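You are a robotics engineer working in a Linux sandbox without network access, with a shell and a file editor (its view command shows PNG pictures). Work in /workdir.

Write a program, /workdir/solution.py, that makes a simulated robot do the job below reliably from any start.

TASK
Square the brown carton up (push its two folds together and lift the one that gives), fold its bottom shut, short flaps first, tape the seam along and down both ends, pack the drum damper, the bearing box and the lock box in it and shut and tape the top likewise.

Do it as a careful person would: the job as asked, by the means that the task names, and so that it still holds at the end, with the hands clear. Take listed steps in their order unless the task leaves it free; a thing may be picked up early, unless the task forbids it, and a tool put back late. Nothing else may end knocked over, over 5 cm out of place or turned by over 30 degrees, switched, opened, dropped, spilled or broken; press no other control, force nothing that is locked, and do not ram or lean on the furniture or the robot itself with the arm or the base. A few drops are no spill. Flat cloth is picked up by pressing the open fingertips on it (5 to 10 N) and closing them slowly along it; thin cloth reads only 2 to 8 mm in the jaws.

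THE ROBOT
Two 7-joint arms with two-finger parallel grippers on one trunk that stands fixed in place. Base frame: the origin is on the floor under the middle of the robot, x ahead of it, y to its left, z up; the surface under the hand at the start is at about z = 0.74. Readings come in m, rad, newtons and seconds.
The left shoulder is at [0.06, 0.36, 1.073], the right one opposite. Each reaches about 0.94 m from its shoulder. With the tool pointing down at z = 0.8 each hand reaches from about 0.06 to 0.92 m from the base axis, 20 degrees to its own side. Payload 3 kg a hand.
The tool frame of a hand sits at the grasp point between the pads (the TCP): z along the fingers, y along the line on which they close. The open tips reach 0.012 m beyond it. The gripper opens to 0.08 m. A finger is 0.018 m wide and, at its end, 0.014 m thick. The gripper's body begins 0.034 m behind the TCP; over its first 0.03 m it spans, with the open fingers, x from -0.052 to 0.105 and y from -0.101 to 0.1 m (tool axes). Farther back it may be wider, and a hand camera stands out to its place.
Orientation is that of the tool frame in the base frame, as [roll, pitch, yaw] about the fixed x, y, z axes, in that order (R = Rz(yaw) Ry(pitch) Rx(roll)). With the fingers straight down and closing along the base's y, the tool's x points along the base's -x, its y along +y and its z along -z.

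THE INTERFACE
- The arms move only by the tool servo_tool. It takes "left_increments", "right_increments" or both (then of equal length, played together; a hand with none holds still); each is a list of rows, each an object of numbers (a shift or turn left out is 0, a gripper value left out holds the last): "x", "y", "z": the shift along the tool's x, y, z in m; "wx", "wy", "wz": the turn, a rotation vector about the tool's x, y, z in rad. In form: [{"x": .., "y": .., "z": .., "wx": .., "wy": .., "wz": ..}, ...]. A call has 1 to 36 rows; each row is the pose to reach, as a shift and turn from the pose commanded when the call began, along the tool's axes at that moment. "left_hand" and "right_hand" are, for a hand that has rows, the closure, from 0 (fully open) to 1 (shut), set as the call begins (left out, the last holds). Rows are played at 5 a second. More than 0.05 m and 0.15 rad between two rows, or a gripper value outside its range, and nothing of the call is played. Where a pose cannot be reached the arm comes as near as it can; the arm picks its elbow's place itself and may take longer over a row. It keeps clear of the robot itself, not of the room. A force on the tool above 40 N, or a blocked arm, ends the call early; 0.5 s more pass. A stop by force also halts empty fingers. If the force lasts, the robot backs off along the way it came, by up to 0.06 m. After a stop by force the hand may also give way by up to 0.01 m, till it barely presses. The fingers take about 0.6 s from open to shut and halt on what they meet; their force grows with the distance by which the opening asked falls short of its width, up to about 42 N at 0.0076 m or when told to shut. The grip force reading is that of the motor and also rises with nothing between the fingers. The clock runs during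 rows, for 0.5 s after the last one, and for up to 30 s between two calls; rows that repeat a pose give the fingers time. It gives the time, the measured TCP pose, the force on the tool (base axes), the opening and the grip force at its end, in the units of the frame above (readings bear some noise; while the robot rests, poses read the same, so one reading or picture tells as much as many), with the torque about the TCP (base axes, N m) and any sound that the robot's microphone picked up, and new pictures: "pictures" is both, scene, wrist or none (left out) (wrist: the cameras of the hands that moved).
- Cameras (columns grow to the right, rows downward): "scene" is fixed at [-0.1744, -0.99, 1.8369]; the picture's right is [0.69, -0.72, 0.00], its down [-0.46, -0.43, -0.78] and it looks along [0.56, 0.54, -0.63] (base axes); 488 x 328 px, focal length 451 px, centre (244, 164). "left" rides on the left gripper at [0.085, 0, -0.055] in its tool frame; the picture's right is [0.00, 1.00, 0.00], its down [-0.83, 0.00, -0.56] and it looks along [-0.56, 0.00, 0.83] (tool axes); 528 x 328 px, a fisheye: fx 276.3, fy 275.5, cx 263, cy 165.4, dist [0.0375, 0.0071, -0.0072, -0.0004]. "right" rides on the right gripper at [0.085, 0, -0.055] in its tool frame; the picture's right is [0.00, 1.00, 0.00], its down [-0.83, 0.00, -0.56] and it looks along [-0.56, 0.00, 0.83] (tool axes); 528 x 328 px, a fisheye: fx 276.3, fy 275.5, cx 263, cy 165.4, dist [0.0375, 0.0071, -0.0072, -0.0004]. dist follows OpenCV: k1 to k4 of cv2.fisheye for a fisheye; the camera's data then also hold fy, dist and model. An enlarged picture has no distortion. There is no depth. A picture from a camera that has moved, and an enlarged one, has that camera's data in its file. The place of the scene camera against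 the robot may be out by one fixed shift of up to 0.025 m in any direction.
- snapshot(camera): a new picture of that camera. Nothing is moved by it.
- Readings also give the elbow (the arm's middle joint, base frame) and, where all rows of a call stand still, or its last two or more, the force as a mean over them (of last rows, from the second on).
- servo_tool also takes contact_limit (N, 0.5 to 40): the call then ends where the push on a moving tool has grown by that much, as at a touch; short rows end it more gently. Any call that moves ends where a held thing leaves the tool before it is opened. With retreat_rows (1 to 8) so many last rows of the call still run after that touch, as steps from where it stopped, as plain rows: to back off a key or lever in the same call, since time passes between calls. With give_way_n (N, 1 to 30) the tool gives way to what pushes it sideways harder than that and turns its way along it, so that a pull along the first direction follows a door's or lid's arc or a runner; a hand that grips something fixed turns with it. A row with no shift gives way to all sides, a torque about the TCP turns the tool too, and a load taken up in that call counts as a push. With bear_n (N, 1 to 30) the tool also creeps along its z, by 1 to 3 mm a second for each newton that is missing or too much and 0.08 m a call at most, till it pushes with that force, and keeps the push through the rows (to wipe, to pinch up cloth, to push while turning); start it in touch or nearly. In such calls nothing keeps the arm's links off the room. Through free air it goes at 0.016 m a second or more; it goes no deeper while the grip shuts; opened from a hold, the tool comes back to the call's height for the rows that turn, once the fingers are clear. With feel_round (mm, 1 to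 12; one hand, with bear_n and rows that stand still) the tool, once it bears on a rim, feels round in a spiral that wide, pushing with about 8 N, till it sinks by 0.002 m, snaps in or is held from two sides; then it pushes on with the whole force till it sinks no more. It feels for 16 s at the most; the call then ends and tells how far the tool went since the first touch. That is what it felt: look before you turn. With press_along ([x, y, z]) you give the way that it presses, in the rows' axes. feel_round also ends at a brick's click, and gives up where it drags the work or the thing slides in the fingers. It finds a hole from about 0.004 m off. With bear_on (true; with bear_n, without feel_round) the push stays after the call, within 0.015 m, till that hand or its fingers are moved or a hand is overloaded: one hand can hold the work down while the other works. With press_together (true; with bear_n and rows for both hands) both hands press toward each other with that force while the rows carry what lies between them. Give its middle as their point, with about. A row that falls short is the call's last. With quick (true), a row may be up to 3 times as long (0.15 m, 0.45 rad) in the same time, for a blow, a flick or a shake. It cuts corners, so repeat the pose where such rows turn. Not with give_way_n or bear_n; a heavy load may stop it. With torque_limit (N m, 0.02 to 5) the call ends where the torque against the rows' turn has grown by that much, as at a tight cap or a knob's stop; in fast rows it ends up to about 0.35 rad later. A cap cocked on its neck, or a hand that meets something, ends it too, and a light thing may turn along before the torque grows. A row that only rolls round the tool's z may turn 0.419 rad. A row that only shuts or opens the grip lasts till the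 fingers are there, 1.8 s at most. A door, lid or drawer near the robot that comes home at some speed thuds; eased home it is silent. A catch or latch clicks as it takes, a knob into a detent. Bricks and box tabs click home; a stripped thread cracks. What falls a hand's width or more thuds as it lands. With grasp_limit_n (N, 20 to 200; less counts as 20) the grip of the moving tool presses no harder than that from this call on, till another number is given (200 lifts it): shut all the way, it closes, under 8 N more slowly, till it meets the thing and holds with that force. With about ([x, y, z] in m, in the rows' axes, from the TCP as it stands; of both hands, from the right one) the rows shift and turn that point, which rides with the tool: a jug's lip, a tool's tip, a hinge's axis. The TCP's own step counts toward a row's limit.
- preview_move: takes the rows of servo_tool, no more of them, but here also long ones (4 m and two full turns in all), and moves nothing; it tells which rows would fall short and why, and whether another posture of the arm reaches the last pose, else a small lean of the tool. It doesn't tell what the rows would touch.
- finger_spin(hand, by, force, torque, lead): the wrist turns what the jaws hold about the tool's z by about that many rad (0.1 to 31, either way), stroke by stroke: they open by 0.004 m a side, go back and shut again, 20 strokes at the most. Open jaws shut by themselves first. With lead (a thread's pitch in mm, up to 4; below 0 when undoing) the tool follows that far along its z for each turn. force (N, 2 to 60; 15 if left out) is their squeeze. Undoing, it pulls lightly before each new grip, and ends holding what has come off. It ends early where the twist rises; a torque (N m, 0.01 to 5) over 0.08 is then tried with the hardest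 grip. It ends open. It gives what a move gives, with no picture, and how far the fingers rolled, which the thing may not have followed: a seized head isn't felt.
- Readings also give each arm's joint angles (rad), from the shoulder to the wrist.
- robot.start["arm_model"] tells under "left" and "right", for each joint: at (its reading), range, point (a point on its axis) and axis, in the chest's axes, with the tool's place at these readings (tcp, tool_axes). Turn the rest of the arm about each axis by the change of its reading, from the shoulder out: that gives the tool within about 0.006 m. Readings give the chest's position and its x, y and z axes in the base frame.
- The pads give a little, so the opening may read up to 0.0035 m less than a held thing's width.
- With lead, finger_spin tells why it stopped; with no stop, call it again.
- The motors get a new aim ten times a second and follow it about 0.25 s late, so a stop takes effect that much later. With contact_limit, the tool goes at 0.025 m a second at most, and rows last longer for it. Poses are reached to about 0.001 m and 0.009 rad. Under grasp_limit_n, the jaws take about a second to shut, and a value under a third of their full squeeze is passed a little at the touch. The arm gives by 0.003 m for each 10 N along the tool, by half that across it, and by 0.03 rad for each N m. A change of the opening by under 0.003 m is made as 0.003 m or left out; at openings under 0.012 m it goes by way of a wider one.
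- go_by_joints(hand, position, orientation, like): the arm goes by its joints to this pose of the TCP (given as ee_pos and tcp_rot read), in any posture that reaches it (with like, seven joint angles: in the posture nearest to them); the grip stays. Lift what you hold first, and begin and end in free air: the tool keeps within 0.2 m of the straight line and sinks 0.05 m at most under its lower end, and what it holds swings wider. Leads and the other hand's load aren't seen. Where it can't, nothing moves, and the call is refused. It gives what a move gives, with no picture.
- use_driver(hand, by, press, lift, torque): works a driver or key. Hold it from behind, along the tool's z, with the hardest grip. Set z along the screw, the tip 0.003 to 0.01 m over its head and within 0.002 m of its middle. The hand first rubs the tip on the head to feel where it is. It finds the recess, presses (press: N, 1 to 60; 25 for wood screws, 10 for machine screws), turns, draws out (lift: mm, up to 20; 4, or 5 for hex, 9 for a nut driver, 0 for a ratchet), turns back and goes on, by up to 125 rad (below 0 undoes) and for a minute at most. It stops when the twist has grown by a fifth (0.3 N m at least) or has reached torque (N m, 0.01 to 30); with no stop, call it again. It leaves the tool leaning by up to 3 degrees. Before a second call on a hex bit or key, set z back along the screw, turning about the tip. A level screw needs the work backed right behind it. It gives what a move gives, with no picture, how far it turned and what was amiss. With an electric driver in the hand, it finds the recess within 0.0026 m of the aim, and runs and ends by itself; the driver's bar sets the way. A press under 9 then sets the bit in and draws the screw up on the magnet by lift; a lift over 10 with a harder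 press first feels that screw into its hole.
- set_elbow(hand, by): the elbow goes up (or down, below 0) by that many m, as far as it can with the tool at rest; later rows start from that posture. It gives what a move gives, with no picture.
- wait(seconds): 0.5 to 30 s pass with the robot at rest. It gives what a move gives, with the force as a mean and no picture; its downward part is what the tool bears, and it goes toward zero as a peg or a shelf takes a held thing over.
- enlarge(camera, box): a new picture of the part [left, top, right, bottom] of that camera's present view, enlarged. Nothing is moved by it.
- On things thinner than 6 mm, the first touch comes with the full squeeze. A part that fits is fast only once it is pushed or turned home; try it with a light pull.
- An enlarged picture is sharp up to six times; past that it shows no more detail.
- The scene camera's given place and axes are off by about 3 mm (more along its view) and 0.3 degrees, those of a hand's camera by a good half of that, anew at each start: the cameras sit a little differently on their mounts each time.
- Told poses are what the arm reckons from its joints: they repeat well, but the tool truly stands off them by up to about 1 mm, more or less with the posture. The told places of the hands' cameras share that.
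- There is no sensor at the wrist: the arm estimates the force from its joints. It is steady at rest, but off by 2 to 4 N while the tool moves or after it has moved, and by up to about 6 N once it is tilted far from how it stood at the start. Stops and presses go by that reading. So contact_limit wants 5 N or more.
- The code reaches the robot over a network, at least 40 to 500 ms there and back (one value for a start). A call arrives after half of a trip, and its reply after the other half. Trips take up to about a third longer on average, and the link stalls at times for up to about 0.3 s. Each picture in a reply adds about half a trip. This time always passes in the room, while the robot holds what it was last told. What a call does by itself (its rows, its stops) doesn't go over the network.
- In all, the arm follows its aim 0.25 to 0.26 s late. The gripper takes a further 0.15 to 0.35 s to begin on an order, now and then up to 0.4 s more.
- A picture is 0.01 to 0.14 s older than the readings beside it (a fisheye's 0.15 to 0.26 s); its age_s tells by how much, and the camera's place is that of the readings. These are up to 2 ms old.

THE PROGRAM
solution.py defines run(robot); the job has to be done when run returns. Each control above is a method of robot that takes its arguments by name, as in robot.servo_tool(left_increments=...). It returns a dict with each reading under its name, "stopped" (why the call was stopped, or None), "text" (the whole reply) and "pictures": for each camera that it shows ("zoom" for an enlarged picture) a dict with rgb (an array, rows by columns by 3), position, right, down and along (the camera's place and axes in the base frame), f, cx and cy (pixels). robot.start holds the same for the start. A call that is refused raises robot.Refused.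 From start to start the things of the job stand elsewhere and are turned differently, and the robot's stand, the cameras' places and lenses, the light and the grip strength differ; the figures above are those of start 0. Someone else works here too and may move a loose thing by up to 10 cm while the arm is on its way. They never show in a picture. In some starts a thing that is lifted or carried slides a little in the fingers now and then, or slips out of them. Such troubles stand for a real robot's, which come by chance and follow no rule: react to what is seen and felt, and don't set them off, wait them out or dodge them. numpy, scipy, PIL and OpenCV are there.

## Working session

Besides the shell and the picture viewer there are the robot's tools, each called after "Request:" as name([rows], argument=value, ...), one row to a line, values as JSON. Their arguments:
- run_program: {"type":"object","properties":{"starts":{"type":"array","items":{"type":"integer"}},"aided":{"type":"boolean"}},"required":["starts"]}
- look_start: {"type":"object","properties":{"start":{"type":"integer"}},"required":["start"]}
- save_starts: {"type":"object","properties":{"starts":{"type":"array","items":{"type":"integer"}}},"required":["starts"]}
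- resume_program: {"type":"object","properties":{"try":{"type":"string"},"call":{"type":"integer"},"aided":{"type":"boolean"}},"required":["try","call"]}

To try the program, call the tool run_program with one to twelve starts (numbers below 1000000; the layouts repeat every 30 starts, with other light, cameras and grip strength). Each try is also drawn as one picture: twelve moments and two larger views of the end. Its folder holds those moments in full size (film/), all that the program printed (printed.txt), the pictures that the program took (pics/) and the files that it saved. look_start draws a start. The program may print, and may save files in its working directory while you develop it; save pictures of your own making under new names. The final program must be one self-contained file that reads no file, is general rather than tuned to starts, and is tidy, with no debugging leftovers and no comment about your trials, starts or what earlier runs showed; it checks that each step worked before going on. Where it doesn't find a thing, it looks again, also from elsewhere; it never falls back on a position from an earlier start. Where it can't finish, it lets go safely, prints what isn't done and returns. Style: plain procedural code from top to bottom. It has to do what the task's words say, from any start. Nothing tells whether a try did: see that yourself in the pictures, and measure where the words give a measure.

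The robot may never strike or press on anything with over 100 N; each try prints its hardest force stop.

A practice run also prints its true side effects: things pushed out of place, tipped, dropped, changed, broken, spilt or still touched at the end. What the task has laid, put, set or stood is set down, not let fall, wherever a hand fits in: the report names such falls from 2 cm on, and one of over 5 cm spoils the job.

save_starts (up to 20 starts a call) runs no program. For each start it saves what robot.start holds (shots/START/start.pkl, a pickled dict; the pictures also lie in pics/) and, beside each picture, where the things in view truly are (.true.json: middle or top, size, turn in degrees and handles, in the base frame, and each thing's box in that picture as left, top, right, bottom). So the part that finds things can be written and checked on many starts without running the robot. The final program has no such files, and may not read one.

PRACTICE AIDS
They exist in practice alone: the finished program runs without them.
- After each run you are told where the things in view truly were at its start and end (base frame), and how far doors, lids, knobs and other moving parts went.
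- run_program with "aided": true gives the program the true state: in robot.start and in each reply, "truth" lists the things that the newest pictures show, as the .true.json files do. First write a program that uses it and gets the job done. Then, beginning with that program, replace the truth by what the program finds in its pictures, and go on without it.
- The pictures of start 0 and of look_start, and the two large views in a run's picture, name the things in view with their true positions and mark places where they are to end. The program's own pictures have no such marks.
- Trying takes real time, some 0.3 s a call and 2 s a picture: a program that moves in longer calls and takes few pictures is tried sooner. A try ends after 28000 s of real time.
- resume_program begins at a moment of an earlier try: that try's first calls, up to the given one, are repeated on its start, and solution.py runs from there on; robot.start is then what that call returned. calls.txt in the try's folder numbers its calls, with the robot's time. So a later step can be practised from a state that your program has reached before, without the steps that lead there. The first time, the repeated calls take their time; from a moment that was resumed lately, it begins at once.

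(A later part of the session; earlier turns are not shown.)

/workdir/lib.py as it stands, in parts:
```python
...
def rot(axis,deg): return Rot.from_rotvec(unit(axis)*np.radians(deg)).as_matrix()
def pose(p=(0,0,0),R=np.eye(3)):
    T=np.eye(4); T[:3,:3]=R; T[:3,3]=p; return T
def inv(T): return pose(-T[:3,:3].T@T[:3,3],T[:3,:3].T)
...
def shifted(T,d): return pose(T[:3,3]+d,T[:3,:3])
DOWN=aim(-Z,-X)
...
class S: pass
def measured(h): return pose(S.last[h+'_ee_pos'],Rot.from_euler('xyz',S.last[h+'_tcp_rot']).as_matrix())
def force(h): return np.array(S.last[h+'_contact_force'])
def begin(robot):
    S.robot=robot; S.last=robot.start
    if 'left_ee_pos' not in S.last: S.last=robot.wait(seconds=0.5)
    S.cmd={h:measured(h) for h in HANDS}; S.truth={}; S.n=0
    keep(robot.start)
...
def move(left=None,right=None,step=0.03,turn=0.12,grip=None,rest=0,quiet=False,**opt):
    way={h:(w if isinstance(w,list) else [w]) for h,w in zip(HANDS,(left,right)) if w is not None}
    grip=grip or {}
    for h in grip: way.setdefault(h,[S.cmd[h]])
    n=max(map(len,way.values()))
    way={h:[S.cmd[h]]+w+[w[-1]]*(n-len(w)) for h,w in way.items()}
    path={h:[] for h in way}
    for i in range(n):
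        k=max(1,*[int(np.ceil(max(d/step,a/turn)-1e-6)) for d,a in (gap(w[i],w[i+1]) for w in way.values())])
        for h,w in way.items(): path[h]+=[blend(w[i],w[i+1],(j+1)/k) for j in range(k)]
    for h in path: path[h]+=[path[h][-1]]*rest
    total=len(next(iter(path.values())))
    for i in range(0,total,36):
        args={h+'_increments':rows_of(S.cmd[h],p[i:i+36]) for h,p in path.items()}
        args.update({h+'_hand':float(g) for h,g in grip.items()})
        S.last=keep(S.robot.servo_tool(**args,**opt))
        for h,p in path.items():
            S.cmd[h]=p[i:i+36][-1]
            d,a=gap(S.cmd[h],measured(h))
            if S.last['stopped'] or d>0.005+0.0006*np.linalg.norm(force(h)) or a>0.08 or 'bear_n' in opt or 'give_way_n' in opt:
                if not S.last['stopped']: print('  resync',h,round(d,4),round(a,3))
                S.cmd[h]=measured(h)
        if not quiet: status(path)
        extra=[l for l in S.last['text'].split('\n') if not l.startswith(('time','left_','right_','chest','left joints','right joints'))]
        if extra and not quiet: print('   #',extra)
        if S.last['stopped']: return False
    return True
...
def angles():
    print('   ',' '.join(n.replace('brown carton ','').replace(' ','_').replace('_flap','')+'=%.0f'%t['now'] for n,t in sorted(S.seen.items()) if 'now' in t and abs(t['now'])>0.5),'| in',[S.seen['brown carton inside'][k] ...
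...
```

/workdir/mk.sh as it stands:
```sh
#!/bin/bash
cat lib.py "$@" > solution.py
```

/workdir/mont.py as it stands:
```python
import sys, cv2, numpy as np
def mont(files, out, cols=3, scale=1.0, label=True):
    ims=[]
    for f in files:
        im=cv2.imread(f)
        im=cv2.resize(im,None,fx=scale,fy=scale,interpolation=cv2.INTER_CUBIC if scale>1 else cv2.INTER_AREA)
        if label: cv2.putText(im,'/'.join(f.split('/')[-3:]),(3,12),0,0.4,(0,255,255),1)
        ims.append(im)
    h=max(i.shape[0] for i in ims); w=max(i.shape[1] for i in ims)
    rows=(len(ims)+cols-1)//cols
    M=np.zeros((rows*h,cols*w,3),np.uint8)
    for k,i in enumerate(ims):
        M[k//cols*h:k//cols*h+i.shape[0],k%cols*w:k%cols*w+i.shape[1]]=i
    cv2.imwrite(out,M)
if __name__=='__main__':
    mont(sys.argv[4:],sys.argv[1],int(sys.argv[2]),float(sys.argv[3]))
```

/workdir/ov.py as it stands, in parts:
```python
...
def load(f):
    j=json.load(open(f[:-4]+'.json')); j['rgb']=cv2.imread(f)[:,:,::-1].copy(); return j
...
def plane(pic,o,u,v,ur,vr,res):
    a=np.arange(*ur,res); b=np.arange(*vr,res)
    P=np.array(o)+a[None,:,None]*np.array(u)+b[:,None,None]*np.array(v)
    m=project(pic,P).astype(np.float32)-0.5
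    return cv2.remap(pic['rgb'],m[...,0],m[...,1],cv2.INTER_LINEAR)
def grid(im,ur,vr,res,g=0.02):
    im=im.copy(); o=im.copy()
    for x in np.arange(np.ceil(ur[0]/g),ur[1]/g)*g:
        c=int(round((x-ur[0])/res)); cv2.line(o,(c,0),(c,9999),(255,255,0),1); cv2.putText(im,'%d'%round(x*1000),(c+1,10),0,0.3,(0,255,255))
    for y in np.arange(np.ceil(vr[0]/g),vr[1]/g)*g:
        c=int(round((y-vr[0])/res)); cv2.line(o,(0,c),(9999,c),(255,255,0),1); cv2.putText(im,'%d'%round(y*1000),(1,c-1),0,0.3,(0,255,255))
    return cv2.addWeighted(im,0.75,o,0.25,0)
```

```bash
cd /workdir
cat > e1.py <<'E'
L,W=0.21,0.15
def run(robot):
    begin(robot)
    c=S.truth['brown carton']; yaw=c['yaw']+90
    F=pose([*c['centre'][:2],0.74],rot(Z,yaw))@pose([0,0.105,0])  # origin at fold A
    def PL(y,z,tilt=8): return F@pose([0,y,z],rot(X,-tilt)@rot(Z,-90)@DOWN)@pose([0.008,0,-0.012])
    def PR(y,z,tilt=10): return F@pose([0,y,z],rot(X,-tilt)@rot(Z,-90)@DOWN)@pose([-0.009,0,-0.002])
    move(left=PL(0.02,0.15),right=PR(-0.38,0.15),grip={'left':0.5,'right':0.5},quiet=True)
    move(left=PL(0.01,0.02),right=PR(-0.37,0.025),step=0.02,quiet=True)
    move(left=PL(0.008,0.003),right=PR(-0.368,0.0135),step=0.006,rest=1)
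    def both(th,pre,sh):
        t=np.radians(th)
        return dict(left=PL(-pre-sh,0.003+np.clip(th-30,0,40)*0.0001,8+np.clip((th-30)*0.4,0,17)),right=PR(-L-W*np.cos(t)+pre-sh,0.0085+W*np.sin(t)))
    move(**both(2,0.004,0),step=0.004,rest=1)
    for th,pre in ((8,.004),(15,.003),(25,.002),(40,0.001),(55,0.001),(70,0.001)):
        sh=0.7*W*(1-np.cos(np.radians(th)))
        move(**both(th,pre,sh),step=0.008,turn=0.06,rest=1,pictures='scene')
        print(th,end=''); angles()
    sh=0.07
    for th in (80,90,100,110):
        t=np.radians(th)
        back=max(0,0.019-0.068/np.tan(t))
        move(left=PL(-sh+back,0.007,25),right=PR(-L-W*np.cos(t)-sh-0.003,0.0085+W*np.sin(t)),step=0.008,rest=1,pictures='scene')
        print(th,end=''); angles()
E
./mk.sh e1.py
```

```text
(no output)
```

Request:
run_program(starts=[3], aided=true)

```text
start 3: the program ran to its end; ended at 30 s after 14 calls; force stops 2, the hardest at 40 N; side effects: none; picture: runs/008_start3/film.png
truly, at the start (base frame, m): brown carton middle [0.672, -0.145, 0.742], turned -85.0 degrees; drum damper middle [0.797, 0.063, 0.753], turned 2.0 degrees; brown carton inside top [0.627, -0.149, 0.818], turned -85.0 degrees; bearing box middle [0.716, 0.176, 0.752], turned -51.0 degrees; lock box middle [0.905, 0.147, 0.759], turned -16.0 degrees; brown carton back bottom flap middle [0.597, -0.302, 0.751], turned to 0.0 degrees (shut 90.0, open 0.0); brown carton right bottom flap middle [0.604, -0.332, 0.744], turned to -0.0 degrees (shut 90.0, open 0.0); brown carton front bottom flap middle [0.583, -0.153, 0.742], turned to 0.0 degrees (shut 90.0, open 0.0); brown carton back wall middle [0.686, -0.294, 0.751], turned to 178.0 degrees (shut 90.0, open 0.0); brown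 carton left bottom flap middle [0.584, -0.123, 0.748], turned to 0.0 degrees (shut 90.0, open 0.0); brown carton right wall middle [0.689, -0.324, 0.744], turned to 2.0 degrees (shut 90.0, open 0.0); brown carton left wall middle [0.669, -0.115, 0.748], turned to 2.0 degrees (shut 90.0, open 0.0); brown carton back top flap middle [0.774, -0.285, 0.751], turned to 0.0 degrees (shut 90.0, open 0.0); brown carton right top flap middle [0.773, -0.316, 0.744], turned to -0.0 degrees (shut 90.0, open 0.0); brown carton left top flap middle [0.754, -0.107, 0.748], turned to 0.0 degrees (shut 90.0, open 0.0); brown carton front top flap middle [0.76, -0.136, 0.742], turned to 0.0 degrees (shut 90.0, open 0.0)
truly, at the end (base frame, m): brown carton middle [0.681, -0.213, 0.742], turned -85.0 degrees; drum damper middle [0.797, 0.063, 0.753], turned 2.0 degrees; brown carton inside top [0.636, -0.217, 0.818], turned -85.0 degrees; bearing box middle [0.716, 0.176, 0.752], turned -51.0 degrees; lock box middle [0.905, 0.147, 0.759], turned -16.0 degrees; brown carton left wall middle [0.678, -0.183, 0.748], turned to 2.0 degrees (shut 90.0, open 0.0); brown carton left bottom flap middle [0.593, -0.191, 0.748], turned to 0.1 degrees (shut 90.0, open 0.0); brown carton left top flap middle [0.763, -0.176, 0.748], turned to 0.1 degrees (shut 90.0, open 0.0); brown carton back wall middle [0.694, -0.363, 0.751], turned to 178.0 degrees (shut 90.0, open 0.0); brown carton front bottom flap middle [0.592, -0.221, 0.742], turned to 0.0 degrees (shut 90.0, open 0.0); brown carton back bottom flap middle [0.606, -0.371, 0.751], turned to 0.2 degrees (shut 90.0, open 0.0); brown carton front top flap middle [0.769, -0.205, 0.742], turned to 0.0 degrees (shut 90.0, open 0.0); brown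 carton back top flap middle [0.783, -0.355, 0.751], turned to 0.2 degrees (shut 90.0, open 0.0); red tape gun middle [0.836, -0.54, 0.769], turned 24.0 degrees
truly, parts that move: brown carton back bottom flap turns from 90 (shut) to 0 (open) degrees: 0 at the start, 0 to 0.2 on the way, 0.2 at the end; brown carton right bottom flap turns from 90 (shut) to 0 (open) degrees: -0 at the start, -0 to -0 on the way, -0 at the end; brown carton front bottom flap turns from 90 (shut) to 0 (open) degrees: 0 at the start, 0 to 0 on the way, 0 at the end; brown carton back wall turns from 90 (shut) to 0 (open) degrees: 178 at the start, 178 to 178 on the way, 178 at the end; brown carton left bottom flap turns from 90 (shut) to 0 (open) degrees: 0 at the start, 0 to 0.1 on the way, 0.1 at the end; brown carton right wall turns from 90 (shut) to 0 (open) degrees: 2 at the start, 2 to 2 on the way, 2 at the end; brown carton left wall turns from 90 (shut) to 0 (open) degrees: 2 at the start, 2 to 2 on the way, 2 at the end; brown carton back top flap turns from 90 (shut) to 0 (open) degrees: 0 at the start, 0 to 0.2 on the way, 0.2 at the end
.6645, -0.0396, 0.7542] F[0.6, 0.2, -2.0] w0.04 r [0.6954, -0.4063, 0.8318] F[2.4, 1.9, -0.7] w0.04 stopped in row 4 (left hand): the force on the tool passed its limit at 40 N (the readings are from after the stop); the commanded pose is now the measured one 
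   # ['stops so far: 1, the hardest at 40 N', 'stopped in row 4 (left hand): the force on the tool passed its limit at 40 N (the readings are from after the stop); the commanded pose is now the measured one']
40    back_wall=178 left_wall=2 right_wall=2 | in [[0.631, -0.158, 0.819], -85.0] [[0.675, -0.155, 0.742], -85.0, 0]
t18.7 l [0.6653, -0.055, 0.7544] F[2.6, -2.2, -3.0] w0.04 r [0.694, -0.3976, 0.8522] F[-0.8, 1.7, 0.1] w0.04 stopped in row 5 (left hand): the force on the tool passed its limit at 40 N (the readings are from after the stop); the commanded pose is now the measured one 
   # ['stops so far: 2, the hardest at 40 N', 'stopped in row 5 (left hand): the force on the tool passed its limit at 40 N (the readings are from after the stop); the commanded pose is now the measured one']
55    back_wall=178 left_wall=2 right_wall=2 | in [[0.632, -0.175, 0.818], -85.0] [[0.676, -0.171, 0.742], -85.0, 0]
t21.2 l [0.6688, -0.0983, 0.7555] F[0.2, -1.1, -0.9] w0.04 r [0.692, -0.3773, 0.8916] F[3.1, 0.1, -2.3] w0.04  
   # ['stops so far: 2, the hardest at 40 N']
70    back_wall=178 left_wall=2 | in [[0.636, -0.218, 0.818], -85.0] [[0.681, -0.213, 0.742], -85.0, 0]
t23.2 l [0.6679, -0.0918, 0.755] F[0.7, -4.8, -1.7] w0.04 r [0.6899, -0.3563, 0.8992] F[1.7, -1.6, -2.4] w0.04  
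   # ['stops so far: 2, the hardest at 40 N']
80    back_wall=178 left_wall=2 | in [[0.636, -0.217, 0.818], -85.0] [[0.681, -0.213, 0.742], -85.0, 0]
t25.3 l [0.6668, -0.0794, 0.7551] F[-1.9, -5.5, 1.0] w0.0402 r [0.6877, -0.3313, 0.9013] F[1.1, 0.0, -1.0] w0.04  
   # ['stops so far: 2, the hardest at 40 N']
90    back_wall=178 left_wall=2 | in [[0.636, -0.217, 0.818], -85.0] [[0.681, -0.213, 0.742], -85.0, 0]
t27.4 l [0.6656, -0.0669, 0.7552] F[1.0, -5.2, 1.1] w0.04 r [0.6857, -0.3051, 0.899] F[0.0, -0.3, -0.2] w0.04  
   # ['stops so far: 2, the hardest at 40 N']
100    back_wall=178 left_wall=2 | in [[0.636, -0.217, 0.818], -85.0] [[0.681, -0.213, 0.742], -85.0, 0]
t29.5 l [0.6642, -0.0547, 0.7548] F[0.5, -4.5, 1.2] w0.04 r [0.6835, -0.2795, 0.8918] F[1.9, -0.5, -1.0] w0.04  
   # ['stops so far: 2, the hardest at 40 N']
110    back_wall=178 left_wall=2 | in [[0.636, -0.217, 0.818], -85.0] [[0.681, -0.213, 0.742], -85.0, 0]
```

```bash
cd /workdir; head -12 runs/008_start3/printed.txt | cut -c1-220; python3 mont.py v/a.png 3 0.9 runs/008_start3/pics/0{05,06,07}_scene.png
```

```text
t7.4 l [0.6616, -0.0225, 0.7536] F[-0.2, -0.8, -2.3] w0.04 r [0.6965, -0.4149, 0.7571] F[-0.5, 0.3, -0.2] w0.04  
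t9.4 l [0.6631, -0.031, 0.7535] F[-0.6, 6.4, -0.1] w0.0399 r [0.695, -0.4065, 0.7569] F[1.2, -7.2, -0.9] w0.04  
t10.9 l [0.6635, -0.0313, 0.7535] F[-1.0, 7.2, 0.0] w0.0399 r [0.6954, -0.4061, 0.773] F[2.7, -5.2, -1.4] w0.04  
8    back_wall=178 left_wall=2 | in [[0.629, -0.146, 0.823], -85.0] [[0.674, -0.146, 0.746], -85.0, 3]
t12.8 l [0.6633, -0.0328, 0.7534] F[-1.1, 8.0, 0.9] w0.0399 r [0.6946, -0.4056, 0.7911] F[1.8, -5.8, -1.2] w0.04  
15    back_wall=178 left_wall=2 | in [[0.628, -0.143, 0.828], -85.0] [[0.673, -0.147, 0.752], -85.0, 5]
t14.8 l [0.6645, -0.0359, 0.7534] F[-0.7, 11.7, -0.2] w0.0399 r [0.6945, -0.4055, 0.8159] F[2.5, -9.2, 0.1] w0.04  
25    back_wall=178 left_wall=2 | in [[0.629, -0.141, 0.835], -85.0] [[0.674, -0.149, 0.759], -85.0, 9]
t16.7 l [0.6645, -0.0396, 0.7542] F[0.6, 0.2, -2.0] w0.04 r [0.6954, -0.4063, 0.8318] F[2.4, 1.9, -0.7] w0.04 stopped in row 4 (left hand): the force on the tool passed its limit at 40 N (the readings are from after the 
   # ['stops so far: 1, the hardest at 40 N', 'stopped in row 4 (left hand): the force on the tool passed its limit at 40 N (the readings are from after the stop); the commanded pose is now the measured one']
40    back_wall=178 left_wall=2 right_wall=2 | in [[0.631, -0.158, 0.819], -85.0] [[0.675, -0.155, 0.742], -85.0, 0]
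t18.7 l [0.6653, -0.055, 0.7544] F[2.6, -2.2, -3.0] w0.04 r [0.694, -0.3976, 0.8522] F[-0.8, 1.7, 0.1] w0.04 stopped in row 5 (left hand): the force on the tool passed its limit at 40 N (the readings are from after the s
[ WARN:0@0.007] global loadsave.cpp:275 findDecoder imread_('runs/008_start3/pics/005_scene.png'): can't open/read file: check file path/integrity
Traceback (most recent call last):
  File "/workdir/mont.py", line 16, in <module>
    mont(sys.argv[4:],sys.argv[1],int(sys.argv[2]),float(sys.argv[3]))
    ~~~~^^^^^^^^^^^^^^^^^^^^^^^^^^^^^^^^^^^^^^^^^^^^^^^^^^^^^^^^^^^^^^
  File "/workdir/mont.py", line 6, in mont
    im=cv2.resize(im,None,fx=scale,fy=scale,interpolation=cv2.INTER_CUBIC if scale>1 else cv2.INTER_AREA)
cv2.error: OpenCV(4.12.0) /io/opencv/modules/imgproc/src/resize.cpp:4208: error: (-215:Assertion failed) !ssize.empty() in function 'resize'
```

View /workdir/v/a.png

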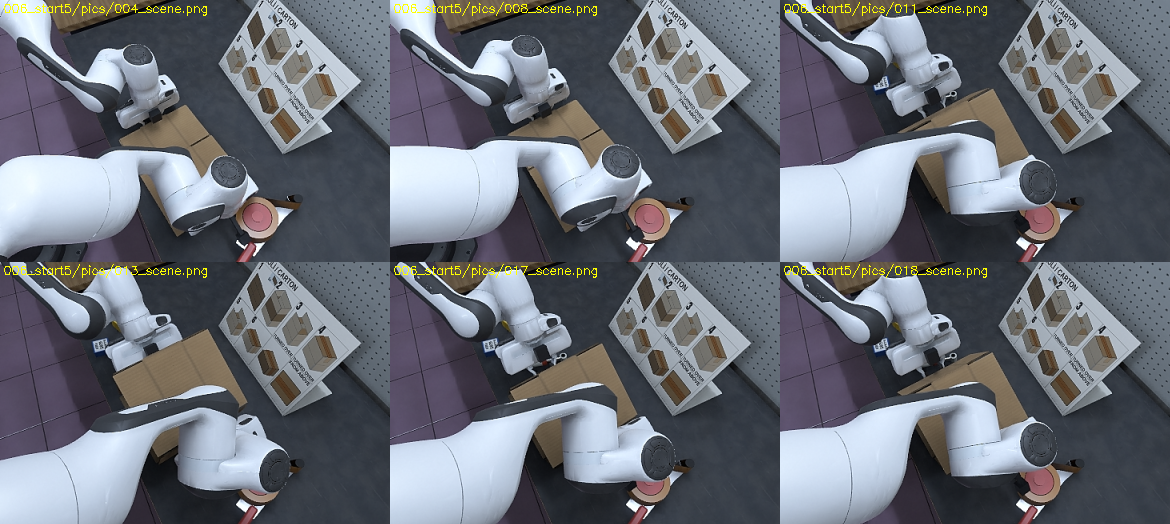

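```bash
cd /workdir; python3 - <<'E'
s=open('lib.py').read()
s=s.replace("'right joints'))]","'right joints','stops so','stopped in'))]")
open('lib.py','w').write(s)
E
cat > e1.py <<'E'
L,W=0.21,0.15
def run(robot):
    begin(robot)
    c=S.truth['brown carton']; yaw=c['yaw']+90
    F=pose([*c['centre'][:2],0.74],rot(Z,yaw))@pose([0,0.105,0])  # origin at fold A
    def PL(y,z,tilt=9): return F@pose([0,y,z],rot(X,-tilt)@rot(Z,-90)@DOWN)@pose([0.008,0,-0.012])
    def PR(y,z,tilt=12): return F@pose([0,y,z],rot(X,tilt)@rot(Z,-90)@DOWN)@pose([-0.008,0,-0.012])
    move(left=PL(0.02,0.15),right=PR(-0.38,0.15),grip={'left':0.5,'right':0.5},quiet=True)
    move(left=PL(0.01,0.02),right=PR(-0.37,0.025),step=0.02,quiet=True)
    for zl in (0.0025,0.004,0.0055):
      for zr in (0.0055,0.007,0.0085,0.010,0.0115):
        move(left=[PL(0.005,0.008),PL(0.005,zl)],right=[PR(-0.365,0.015),PR(-0.365,zr)],step=0.006,rest=2,quiet=True)
        move(left=PL(-0.005,zl),right=PR(-0.355,zr),step=0.004,rest=1,quiet=True)
        a=(inv(F)@measured('left')@pose([-0.008,0,0.012]))[:3,3]; b=(inv(F)@measured('right')@pose([0.008,0,0.012]))[:3,3]
        f=force('left')[1]
        move(left=PL(-0.005,zl),right=PR(-0.354,zr+0.02),step=0.005,rest=1,quiet=True,pictures='scene')
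        print('%.1f %.1f real %.1f %.1f F %.0f %.0f'%(zl*1e3,zr*1e3,a[2]*1e3,b[2]*1e3,f,force('left')[1]),S.seen.get('brown carton left wall',{}).get('now'))
        move(left=[PL(-0.005,zl),PL(0.005,zl)],right=[PR(-0.355,zr),PR(-0.365,zr)],step=0.006,quiet=True)
E
./mk.sh e1.py
```

```text
(no output)
```

Request:
run_program(starts=[3], aided=true)

```text
start 3: the program ran to its end; ended at 127 s after 62 calls; force stops 1, the hardest at 40 N; side effects: none; picture: runs/009_start3/film.png
truly, at the start (base frame, m): brown carton middle [0.672, -0.145, 0.742], turned -85.0 degrees; drum damper middle [0.797, 0.063, 0.753], turned 2.0 degrees; brown carton inside top [0.627, -0.149, 0.818], turned -85.0 degrees; bearing box middle [0.716, 0.176, 0.752], turned -51.0 degrees; lock box middle [0.905, 0.147, 0.759], turned -16.0 degrees; brown carton back bottom flap middle [0.597, -0.302, 0.751], turned to 0.0 degrees (shut 90.0, open 0.0); brown carton right bottom flap middle [0.604, -0.332, 0.744], turned to -0.0 degrees (shut 90.0, open 0.0); brown carton front bottom flap middle [0.583, -0.153, 0.742], turned to 0.0 degrees (shut 90.0, open 0.0); brown carton back wall middle [0.686, -0.294, 0.751], turned to 178.0 degrees (shut 90.0, open 0.0); brown carton left bottom flap middle [0.584, -0.123, 0.748], turned to 0.0 degrees (shut 90.0, open 0.0); brown carton right wall middle [0.689, -0.324, 0.744], turned to 2.0 degrees (shut 90.0, open 0.0); brown carton left wall middle [0.669, -0.115, 0.748], turned to 2.0 degrees (shut 90.0, open 0.0); brown carton back top flap middle [0.774, -0.285, 0.751], turned to 0.0 degrees (shut 90.0, open 0.0); brown carton right top flap middle [0.773, -0.316, 0.744], turned to -0.0 degrees (shut 90.0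, open 0.0); brown carton left top flap middle [0.754, -0.107, 0.748], turned to 0.0 degrees (shut 90.0, open 0.0); brown carton front top flap middle [0.76, -0.136, 0.742], turned to 0.0 degrees (shut 90.0, open 0.0)
truly, at the end (base frame, m): brown carton middle [0.67, -0.146, 0.742], turned -85.0 degrees; drum damper middle [0.797, 0.063, 0.753], turned 2.0 degrees; brown carton inside top [0.625, -0.15, 0.818], turned -85.0 degrees; bearing box middle [0.716, 0.176, 0.752], turned -51.0 degrees; lock box middle [0.905, 0.147, 0.759], turned -16.0 degrees; brown carton left wall middle [0.667, -0.116, 0.748], turned to 2.0 degrees (shut 90.0, open 0.0); brown carton back wall middle [0.683, -0.295, 0.751], turned to 178.0 degrees (shut 90.0, open 0.0); brown carton left top flap middle [0.752, -0.108, 0.748], turned to 0.0 degrees (shut 90.0, open 0.0); brown carton left bottom flap middle [0.583, -0.123, 0.748], turned to 0.0 degrees (shut 90.0, open 0.0); brown carton front top flap middle [0.758, -0.138, 0.742], turned to 0.0 degrees (shut 90.0, open 0.0); brown carton back top flap middle [0.772, -0.287, 0.751], turned to 0.0 degrees (shut 90.0, open 0.0); brown carton back bottom flap middle [0.595, -0.303, 0.751], turned to 0.0 degrees (shut 90.0, open 0.0); brown carton front bottom flap middle [0.581, -0.154, 0.742], turned to 0.0 degrees (shut 90.0, open 0.0); red tape gun middle [0.836, -0.54, 0.769], turned 24.0 degrees
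truly, parts that move: brown carton back bottom flap turns from 90 (shut) to 0 (open) degrees: 0 at the start, 0 to 0 on the way, 0 at the end; brown carton right bottom flap turns from 90 (shut) to 0 (open) degrees: -0 at the start, -0 to -0 on the way, -0 at the end; brown carton front bottom flap turns from 90 (shut) to 0 (open) degrees: 0 at the start, 0 to 0 on the way, 0 at the end; brown carton back wall turns from 90 (shut) to 0 (open) degrees: 178 at the start, 177.8 to 178 on the way, 178 at the end; brown carton left bottom flap turns from 90 (shut) to 0 (open) degrees: 0 at the start, 0 to 0 on the way, 0 at the end; brown carton right wall turns from 90 (shut) to 0 (open) degrees: 2 at the start, 2 to 2 on the way, 2 at the end; brown carton left wall turns from 90 (shut) to 0 (open) degrees: 2 at the start, 2 to 2.2 on the way, 2 at the end; brown carton back top flap turns from 90 (shut) to 0 (open) degrees: 0 at the start, 0 to 0 on the way, 0 at the end
2.5 5.5 real 2.9 5.9 F 10 10 2.0
2.5 7.0 real 2.9 7.4 F 9 9 2.0
2.5 8.5 real 3.0 9.1 F 11 11 2.2
2.5 10.0 real 3.1 9.9 F -1 0 2.0
2.5 11.5 real 3.0 12.3 F 2 0 2.0
4.0 5.5 real 3.8 6.3 F 6 7 2.0
4.0 7.0 real 4.0 8.3 F 8 8 2.1
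4.0 8.5 real 4.1 9.2 F 8 8 2.1
4.0 10.0 real 3.9 10.5 F 8 9 2.1
4.0 11.5 real 3.6 12.3 F 9 9 2.1
5.5 5.5 real 5.8 6.5 F 10 10 2.0
5.5 7.0 real 4.5 8.1 F 8 8 2.1
5.5 8.5 real 5.3 9.2 F 8 8 2.0
5.5 10.0 real 5.6 10.9 F 8 8 2.1
5.5 11.5 real 6.0 11.9 F 8 8 2.1
```

```bash
cd /workdir; python3 - <<'E'
s=open('e1.py').read()
i=s.index("    for zl in")
s=s[:i]+'''    for zl,zr in ((0.0035,0.0085),(0.005,0.0065),(0.003,0.0065),(0.005,0.010),(0.003,0.004)):
        move(left=[PL(0.005,0.008),PL(0.005,zl)],right=[PR(-0.365,0.015),PR(-0.365,zr)],step=0.006,rest=2,quiet=True)
        move(left=PL(-0.005,zl),right=PR(-0.355,zr),step=0.004,rest=1,quiet=True)
        a=(inv(F)@measured('left')@pose([-0.008,0,0.012]))[:3,3]; b=(inv(F)@measured('right')@pose([0.008,0,0.012]))[:3,3]
        print('%.1f %.1f real %.1f %.1f'%(zl*1e3,zr*1e3,a[2]*1e3,b[2]*1e3),end=': ')
        move(left=PL(-0.005,zl),right=PR(-0.355,zr+0.02),step=0.005,quiet=True)
        for pre in (0.007,0.009,0.011,0.013,0.015,0.017):
            move(left=PL(-pre,zl),right=PR(-0.36+pre,zr+0.02),step=0.005,rest=1,quiet=True,pictures='scene')
            th=S.seen.get('brown carton left wall',{}).get('now')
            print('F%.0f'%force('left')[1],th,end=' | ')
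            if th and th>5: break
        print()
        move(left=[PL(-0.005,zl),PL(-0.005,zl),PL(0.005,zl)],right=[PR(-0.355,zr+0.02),PR(-0.355,zr),PR(-0.365,zr)],step=0.006,quiet=True)
'''
open('e1.py','w').write(s)
E
./mk.sh e1.py
```

```text
(no output)
```

Request:
run_program(starts=[3], aided=true)

```text
start 3: the program ran to its end; ended at 74 s after 41 calls; force stops 0; side effects: none; picture: runs/010_start3/film.png
truly, at the start (base frame, m): brown carton middle [0.672, -0.145, 0.742], turned -85.0 degrees; drum damper middle [0.797, 0.063, 0.753], turned 2.0 degrees; brown carton inside top [0.627, -0.149, 0.818], turned -85.0 degrees; bearing box middle [0.716, 0.176, 0.752], turned -51.0 degrees; lock box middle [0.905, 0.147, 0.759], turned -16.0 degrees; brown carton back bottom flap middle [0.597, -0.302, 0.751], turned to 0.0 degrees (shut 90.0, open 0.0); brown carton right bottom flap middle [0.604, -0.332, 0.744], turned to -0.0 degrees (shut 90.0, open 0.0); brown carton front bottom flap middle [0.583, -0.153, 0.742], turned to 0.0 degrees (shut 90.0, open 0.0); brown carton back wall middle [0.686, -0.294, 0.751], turned to 178.0 degrees (shut 90.0, open 0.0); brown carton left bottom flap middle [0.584, -0.123, 0.748], turned to 0.0 degrees (shut 90.0, open 0.0); brown carton right wall middle [0.689, -0.324, 0.744], turned to 2.0 degrees (shut 90.0, open 0.0); brown carton left wall middle [0.669, -0.115, 0.748], turned to 2.0 degrees (shut 90.0, open 0.0); brown carton back top flap middle [0.774, -0.285, 0.751], turned to 0.0 degrees (shut 90.0, open 0.0); brown carton right top flap middle [0.773, -0.316, 0.744], turned to -0.0 degrees (shut 90.0, open 0.0); brown carton left top flap middle [0.754, -0.107,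 0.748], turned to 0.0 degrees (shut 90.0, open 0.0); brown carton front top flap middle [0.76, -0.136, 0.742], turned to 0.0 degrees (shut 90.0, open 0.0)
truly, at the end (base frame, m): brown carton middle [0.672, -0.145, 0.742], turned -85.0 degrees; drum damper middle [0.797, 0.063, 0.753], turned 2.0 degrees; brown carton inside top [0.628, -0.149, 0.818], turned -85.0 degrees; bearing box middle [0.716, 0.176, 0.752], turned -51.0 degrees; lock box middle [0.905, 0.147, 0.759], turned -16.0 degrees; brown carton left wall middle [0.67, -0.115, 0.748], turned to 2.0 degrees (shut 90.0, open 0.0); brown carton back wall middle [0.686, -0.294, 0.751], turned to 178.0 degrees (shut 90.0, open 0.0); brown carton left bottom flap middle [0.585, -0.122, 0.748], turned to 0.0 degrees (shut 90.0, open 0.0); brown carton left top flap middle [0.754, -0.107, 0.748], turned to 0.0 degrees (shut 90.0, open 0.0); brown carton back bottom flap middle [0.597, -0.302, 0.751], turned to 0.0 degrees (shut 90.0, open 0.0); brown carton front bottom flap middle [0.584, -0.153, 0.742], turned to 0.1 degrees (shut 90.0, open 0.0); brown carton front top flap middle [0.761, -0.137, 0.742], turned to 0.0 degrees (shut 90.0, open 0.0); brown carton back top flap middle [0.774, -0.286, 0.751], turned to 0.0 degrees (shut 90.0, open 0.0); red tape gun middle [0.836, -0.54, 0.769], turned 24.0 degrees
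truly, parts that move: brown carton back bottom flap turns from 90 (shut) to 0 (open) degrees: 0 at the start, 0 to 0 on the way, 0 at the end; brown carton right bottom flap turns from 90 (shut) to 0 (open) degrees: -0 at the start, -0 to -0 on the way, -0 at the end; brown carton front bottom flap turns from 90 (shut) to 0 (open) degrees: 0 at the start, 0 to 0.1 on the way, 0.1 at the end; brown carton back wall turns from 90 (shut) to 0 (open) degrees: 178 at the start, 169.1 to 178 on the way, 178 at the end; brown carton left bottom flap turns from 90 (shut) to 0 (open) degrees: 0 at the start, 0 to 0 on the way, 0 at the end; brown carton right wall turns from 90 (shut) to 0 (open) degrees: 2 at the start, 2 to 2 on the way, 2 at the end; brown carton left wall turns from 90 (shut) to 0 (open) degrees: 2 at the start, 2 to 10.9 on the way, 2 at the end; brown carton back top flap turns from 90 (shut) to 0 (open) degrees: 0 at the start, 0 to 0 on the way, 0 at the end
3.5 8.5 real 3.7 8.8: F13 2.0 | F16 10.0 | 
5.0 6.5 real 4.7 7.3: F11 2.0 | F15 2.0 | F18 2.0 | F22 2.0 | F26 2.0 | F30 2.0 | 
3.0 6.5 real 3.0 8.0: F12 2.0 | F16 2.0 | F19 10.2 | 
5.0 10.0 real 4.8 11.1: F11 2.1 | F14 10.2 | 
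3.0 4.0 real 3.0 4.8: F12 2.0 | F14 2.0 | F19 2.0 | F22 2.0 | F25 4.7 | F29 10.9 |
```

```bash
cd /workdir
python3 - <<'E'
s=open('e1.py').read()
i=s.index("    for zl,zr in")
s=s[:i]+'''    zl,zr=0.004,0.009
    move(left=[PL(0.005,0.008),PL(0.005,zl)],right=[PR(-0.365,0.015),PR(-0.365,zr)],step=0.006,rest=2,quiet=True)
    move(left=PL(-0.008,zl),right=PR(-0.352,zr),step=0.004,rest=1,quiet=True)
    def both(th,pre,rad=0):
        t=np.radians(th); sh=0.5*W*(1-np.cos(min(t,np.pi/2)))
        back=max(0,0.019-0.068/np.tan(t))
        return dict(left=PL(-pre-sh+back,zl+np.clip(th-30,0,40)*0.0001,9+np.clip((th-30)*0.4,0,16)),right=PR(-L-(W-rad)*np.cos(t)+pre-sh,0.004+(W-rad)*np.sin(t),12+np.clip(th-30,0,60)*0.2))
    for th,pre in ((10,.012),(18,.008),(28,.004),(40,0.002),(55,0.002),(70,0.002),(80,0.001),(90,0.001)):
        move(**both(th,pre),step=0.008,turn=0.06,rest=1,pictures='scene')
        print(th,end=''); angles()
    move(right=both(90,0.001,0.003)['right'],rest=1)
    move(left=[shifted(S.cmd['left'],[0,0.03,0.03]),shifted(S.cmd['left'],[-0.05,0.2,0.2])],pictures='scene'); angles()
    for th in (100,110,120,130,140,150,160,140,120,110,100,90,80):
        move(right=both(th,0.001,0.003)['right'],step=0.008,rest=1,pictures='scene')
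        print(th,end=''); angles()
    move(right=shifted(S.cmd['right'],[0,-0.05,0.05]),step=0.008,rest=1,pictures='scene'); angles()
'''
open('e1.py','w').write(s)
E
./mk.sh e1.py
```

```text
(no output)
```

Request:
run_program(starts=[3], aided=true)

```text
start 3: the program ran to its end; ended at 60 s after 28 calls; force stops 4, the hardest at 48 N; side effects: none; picture: runs/011_start3/film.png
truly, at the start (base frame, m): brown carton middle [0.672, -0.145, 0.742], turned -85.0 degrees; drum damper middle [0.797, 0.063, 0.753], turned 2.0 degrees; brown carton inside top [0.627, -0.149, 0.818], turned -85.0 degrees; bearing box middle [0.716, 0.176, 0.752], turned -51.0 degrees; lock box middle [0.905, 0.147, 0.759], turned -16.0 degrees; brown carton back bottom flap middle [0.597, -0.302, 0.751], turned to 0.0 degrees (shut 90.0, open 0.0); brown carton right bottom flap middle [0.604, -0.332, 0.744], turned to -0.0 degrees (shut 90.0, open 0.0); brown carton front bottom flap middle [0.583, -0.153, 0.742], turned to 0.0 degrees (shut 90.0, open 0.0); brown carton back wall middle [0.686, -0.294, 0.751], turned to 178.0 degrees (shut 90.0, open 0.0); brown carton left bottom flap middle [0.584, -0.123, 0.748], turned to 0.0 degrees (shut 90.0, open 0.0); brown carton right wall middle [0.689, -0.324, 0.744], turned to 2.0 degrees (shut 90.0, open 0.0); brown carton left wall middle [0.669, -0.115, 0.748], turned to 2.0 degrees (shut 90.0, open 0.0); brown carton back top flap middle [0.774, -0.285, 0.751], turned to 0.0 degrees (shut 90.0, open 0.0); brown carton right top flap middle [0.773, -0.316, 0.744], turned to -0.0 degrees (shut 90.0, open 0.0); brown carton left top flap middle [0.754, -0.107, 0.748], turned to 0.0 degrees (shut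 90.0, open 0.0); brown carton front top flap middle [0.76, -0.136, 0.742], turned to 0.0 degrees (shut 90.0, open 0.0)
truly, at the end (base frame, m): brown carton middle [0.68, -0.187, 0.742], turned -85.0 degrees; drum damper middle [0.797, 0.063, 0.753], turned 2.0 degrees; brown carton inside top [0.635, -0.19, 0.818], turned -85.0 degrees; bearing box middle [0.716, 0.176, 0.752], turned -51.0 degrees; lock box middle [0.905, 0.147, 0.759], turned -16.0 degrees; brown carton right wall middle [0.688, -0.292, 0.819], turned to 90.9 degrees (shut 90.0, open 0.0); brown carton right bottom flap middle [0.604, -0.299, 0.819], turned to -0.0 degrees (shut 90.0, open 0.0); brown carton right top flap middle [0.773, -0.285, 0.819], turned to -0.0 degrees (shut 90.0, open 0.0); brown carton back wall middle [0.68, -0.184, 0.895], turned to 89.1 degrees (shut 90.0, open 0.0); brown carton back bottom flap middle [0.591, -0.191, 0.895], turned to 0.0 degrees (shut 90.0, open 0.0); brown carton back top flap middle [0.768, -0.177, 0.895], turned to 0.0 degrees (shut 90.0, open 0.0); brown carton left wall middle [0.671, -0.079, 0.819], turned to 90.9 degrees (shut 90.0, open 0.0); brown carton left bottom flap middle [0.586, -0.086, 0.819], turned to -0.0 degrees (shut 90.0, open 0.0); brown carton left top flap middle [0.756, -0.072, 0.819], turned to -0.0 degrees (shut 90.0, open 0.0); red tape gun middle [0.836, -0.54, 0.769], turned 24.0 degrees; brown carton front bottom flap middle [0.591, -0.194, 0.742], turned to 0.2 degrees (shut 90.0, open 0.0)
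truly, parts that move: brown carton back bottom flap turns from 90 (shut) to 0 (open) degrees: 0 at the start, 0 to 0 on the way, 0 at the end; brown carton right bottom flap turns from 90 (shut) to 0 (open) degrees: -0 at the start, -0 to -0 on the way, -0 at the end; brown carton front bottom flap turns from 90 (shut) to 0 (open) degrees: 0 at the start, 0 to 0.2 on the way, 0.2 at the end; brown carton back wall turns from 90 (shut) to 0 (open) degrees: 178 at the start, 45 to 178 on the way, 89.1 at the end; brown carton left bottom flap turns from 90 (shut) to 0 (open) degrees: 0 at the start, 0 to 0 on the way, -0 at the end; brown carton right wall turns from 90 (shut) to 0 (open) degrees: 2 at the start, 2 to 135 on the way, 90.9 at the end; brown carton left wall turns from 90 (shut) to 0 (open) degrees: 2 at the start, 2 to 135 on the way, 90.9 at the end; brown carton back top flap turns from 90 (shut) to 0 (open) degrees: 0 at the start, 0 to 0 on the way, 0 at the end
-84.0] [[0.68, -0.218, 0.742], -84.0, 0]
t36.4 r [0.6824, -0.262, 0.8784] F[2.5, -2.3, 2.6] w0.04  
120    back_wall=60 left_wall=120 right_wall=120 | in [[0.635, -0.219, 0.818], -85.0] [[0.679, -0.215, 0.742], -85.0, 0]
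t38.5 r [0.6812, -0.2412, 0.8643] F[1.2, -1.6, 1.7] w0.04  
130    back_wall=50 left_wall=130 right_wall=130 | in [[0.635, -0.216, 0.818], -85.0] [[0.68, -0.212, 0.742], -85.0, 0]
t40.6 r [0.6812, -0.227, 0.854] F[1.4, -6.7, 17.3] w0.0402  
140    back_wall=45 left_wall=135 right_wall=135 | in [[0.636, -0.211, 0.818], -85.0] [[0.681, -0.207, 0.742], -85.0, 0]
t42.5 r [0.6838, -0.2215, 0.8523] F[4.1, 1.2, 1.9] w0.04 stopped in row 4 (right hand): the force on the tool passed its limit at 48 N (the readings are from after the stop); the commanded pose is now the measured one 
150    back_wall=45 left_wall=135 right_wall=135 | in [[0.637, -0.204, 0.818], -85.0] [[0.682, -0.199, 0.742], -85.0, 0]
t44.5 r [0.6862, -0.218, 0.8502] F[4.0, 1.0, 1.1] w0.04 stopped in row 5 (right hand): the force on the tool passed its limit at 47 N (the readings are from after the stop); the commanded pose is now the measured one 
160    back_wall=45 left_wall=135 right_wall=135 | in [[0.638, -0.198, 0.818], -85.0] [[0.682, -0.194, 0.742], -85.0, 0]
t46.1 r [0.6785, -0.2243, 0.8465] F[4.0, 1.1, 2.2] w0.04  
140    back_wall=46 left_wall=134 right_wall=134 | in [[0.636, -0.198, 0.818], -85.0] [[0.681, -0.194, 0.742], -85.0, 0]
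t48.8 r [0.6818, -0.2627, 0.8796] F[3.1, -0.5, 0.5] w0.04  
120    back_wall=70 left_wall=110 right_wall=110 | in [[0.635, -0.191, 0.818], -85.0] [[0.68, -0.187, 0.742], -85.0, 0]
t50.9 r [0.6837, -0.2859, 0.8905] F[1.7, 0.1, 0.0] w0.04  
110    back_wall=81 left_wall=99 right_wall=99 | in [[0.635, -0.19, 0.818], -85.0] [[0.68, -0.187, 0.742], -85.0, 0]
t53.0 r [0.6861, -0.3101, 0.8971] F[2.7, 0.3, -0.6] w0.04  
100    back_wall=89 left_wall=91 right_wall=91 | in [[0.635, -0.19, 0.818], -85.0] [[0.68, -0.187, 0.742], -85.0, 0]
t55.1 r [0.6882, -0.336, 0.8995] F[1.6, -0.4, -1.1] w0.04  
90    back_wall=89 left_wall=91 right_wall=91 | in [[0.635, -0.19, 0.818], -85.0] [[0.68, -0.187, 0.742], -85.0, 0]
t56.8 r [0.6896, -0.3481, 0.8968] F[1.7, 0.1, 1.0] w0.04  
80    back_wall=89 left_wall=91 right_wall=91 | in [[0.635, -0.19, 0.818], -85.0] [[0.68, -0.187, 0.742], -85.0, 0]
t59.8 r [0.6886, -0.3983, 0.9476] F[1.4, 1.2, -0.2] w0.04  
    back_wall=89 left_wall=91 right_wall=91 | in [[0.635, -0.19, 0.818], -85.0] [[0.68, -0.187, 0.742], -85.0, 0]
```

```bash
cd /workdir; head -26 runs/011_start3/printed.txt | cut -c1-200; cat runs/011_start3/calls.txt | tr '\n' ';'
```

```text
t11.4 l [0.6659, -0.0321, 0.7545] F[-4.0, 22.4, 2.5] w0.04 r [0.6954, -0.4078, 0.7827] F[1.7, -22.8, 1.7] w0.04  
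10    back_wall=169 left_wall=11 | in [[0.63, -0.15, 0.818], -85.0] [[0.675, -0.147, 0.742], -85.0, 0]
t13.3 l [0.6655, -0.0341, 0.7546] F[-0.2, 13.8, -0.8] w0.04 r [0.6956, -0.4054, 0.8032] F[3.0, -13.9, 2.4] w0.04  
18    back_wall=161 left_wall=19 | in [[0.63, -0.153, 0.818], -85.0] [[0.675, -0.149, 0.742], -85.0, 0]
t15.4 l [0.6644, -0.0388, 0.7544] F[1.2, 7.2, -2.3] w0.04 r [0.6951, -0.4006, 0.8256] F[2.5, -8.1, 1.1] w0.04  
28    back_wall=152 left_wall=28 | in [[0.63, -0.158, 0.818], -85.0] [[0.674, -0.154, 0.742], -85.0, 0]
t17.4 l [0.6642, -0.0462, 0.7539] F[0.6, 2.1, -3.5] w0.04 r [0.6938, -0.3921, 0.8509] F[3.2, -5.5, 1.7] w0.04  
40    back_wall=140 left_wall=40 | in [[0.63, -0.167, 0.819], -85.0] [[0.674, -0.163, 0.742], -85.0, 0]
t19.5 l [0.6655, -0.0596, 0.7545] F[1.0, 2.5, -4.0] w0.04 r [0.6927, -0.3782, 0.8766] F[2.3, -4.3, 1.9] w0.04  
55    back_wall=124 left_wall=56 | in [[0.631, -0.183, 0.82], -85.0] [[0.676, -0.178, 0.743], -85.0, 1]
t21.5 l [0.6667, -0.0727, 0.7549] F[0.3, 0.6, -3.1] w0.04 r [0.6914, -0.3645, 0.892] F[2.2, -0.4, 1.9] w0.04 stopped in row 5 (left hand): the force on the tool passed its limit at 40 N (the readings 
70    back_wall=111 left_wall=69 | in [[0.633, -0.197, 0.821], -85.0] [[0.677, -0.192, 0.744], -85.0, 1]
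t23.1 l [0.6668, -0.075, 0.7549] F[0.6, 0.2, -4.3] w0.04 r [0.6917, -0.3603, 0.8945] F[2.5, -3.0, 0.2] w0.04 stopped in row 3 (left hand): the force on the tool passed its limit at 40 N (the readings 
80    back_wall=109 left_wall=71 right_wall=71 | in [[0.633, -0.2, 0.821], -85.0] [[0.678, -0.194, 0.744], -85.0, 1]
t25.2 l [0.6674, -0.0837, 0.7554] F[-0.1, 3.0, -4.3] w0.04 r [0.6892, -0.3364, 0.9033] F[1.2, -4.6, 2.9] w0.04  
90    back_wall=90 left_wall=90 right_wall=90 | in [[0.635, -0.223, 0.82], -85.0] [[0.68, -0.218, 0.743], -85.0, 1]
t26.7 r [0.6895, -0.3365, 0.9031] F[-0.2, -4.5, 8.4] w0.04  
t30.0 l [0.6168, 0.115, 0.9555] F[3.5, -2.4, -3.6] w0.04  
    back_wall=90 left_wall=90 right_wall=90 | in [[0.636, -0.223, 0.818], -85.0] [[0.68, -0.218, 0.742], -85.0, 0]
t32.3 r [0.6871, -0.309, 0.901] F[-1.3, -2.0, 10.0] w0.04  
100    back_wall=80 left_wall=100 right_wall=100 | in [[0.636, -0.223, 0.819], -84.0] [[0.68, -0.218, 0.742], -84.0, 0]
t34.3 r [0.6851, -0.2834, 0.8938] F[0.8, -0.5, 8.9] w0.04  
110    back_wall=69 left_wall=111 right_wall=111 | in [[0.636, -0.223, 0.818], -84.0] [[0.68, -0.218, 0.742], -84.0, 0]
t36.4 r [0.6824, -0.262, 0.8784] F[2.5, -2.3, 2.6] w0.04  
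120    back_wall=60 left_wall=120 right_wall=120 | in [[0.635, -0.219, 0.818], -85.0] [[0.679, -0.215, 0.742], -85.0, 0]
t38.5 r [0.6812, -0.2412, 0.8643] F[1.2, -1.6, 1.7] w0.04  
1 3.3 s servo_tool;2 5.7 s servo_tool;3 7.8 s servo_tool;4 9.7 s servo_tool;5 11.4 s servo_tool;6 13.3 s servo_tool;7 15.4 s servo_tool;8 17.4 s servo_tool;9 19.5 s servo_tool;10 21.5 s servo_tool;11 23.1 s servo_tool;12 25.2 s servo_tool;13 26.7 s servo_tool;14 30.0 s servo_tool;15 32.3 s servo_tool;16 34.3 s servo_tool;17 36.4 s servo_tool;18 38.5 s servo_tool;19 40.6 s servo_tool;20 42.5 s servo_tool;21 44.5 s servo_tool;22 46.1 s servo_tool;23 48.8 s servo_tool;24 50.9 s servo_tool;25 53.0 s servo_tool;26 55.1 s servo_tool;27 56.8 s servo_tool;28 59.8 s servo_tool;
```

```bash
cd /workdir
python3 - <<'E'
from ov import *
G=pose([0.762,-0.5,0],rot(Z,6))
out=[]
for f,z in (('runs/002_start6/pics/005_right.png',0.786),('runs/002_start6/pics/006_zoom.png',0.795)):
    ur=(-0.17,0.17); vr=(-0.075,0.075)
    out.append(grid(plane(load(f),[0.762,-0.5,z],G[:3,0],G[:3,1],ur,vr,0.0003),ur,vr,0.0003,0.01))
o=[]
for f in ('runs/003_start6/pics/007_zoom.png','runs/003_start6/pics/011_zoom.png'):
    ur=(0.08,0.17); vr=(-0.065,0.015)
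    o.append(grid(plane(load(f),[0.762,-0.5,0.795],G[:3,0],G[:3,1],ur,vr,0.00016),ur,vr,0.00016,0.01))
o=np.hstack(o); o=np.pad(o,((0,0),(0,out[0].shape[1]-o.shape[1]),(0,0)))
cv2.imwrite('v/a.png',np.vstack(out+[o])[:,:,::-1])
E
```

```text
(no output)
```

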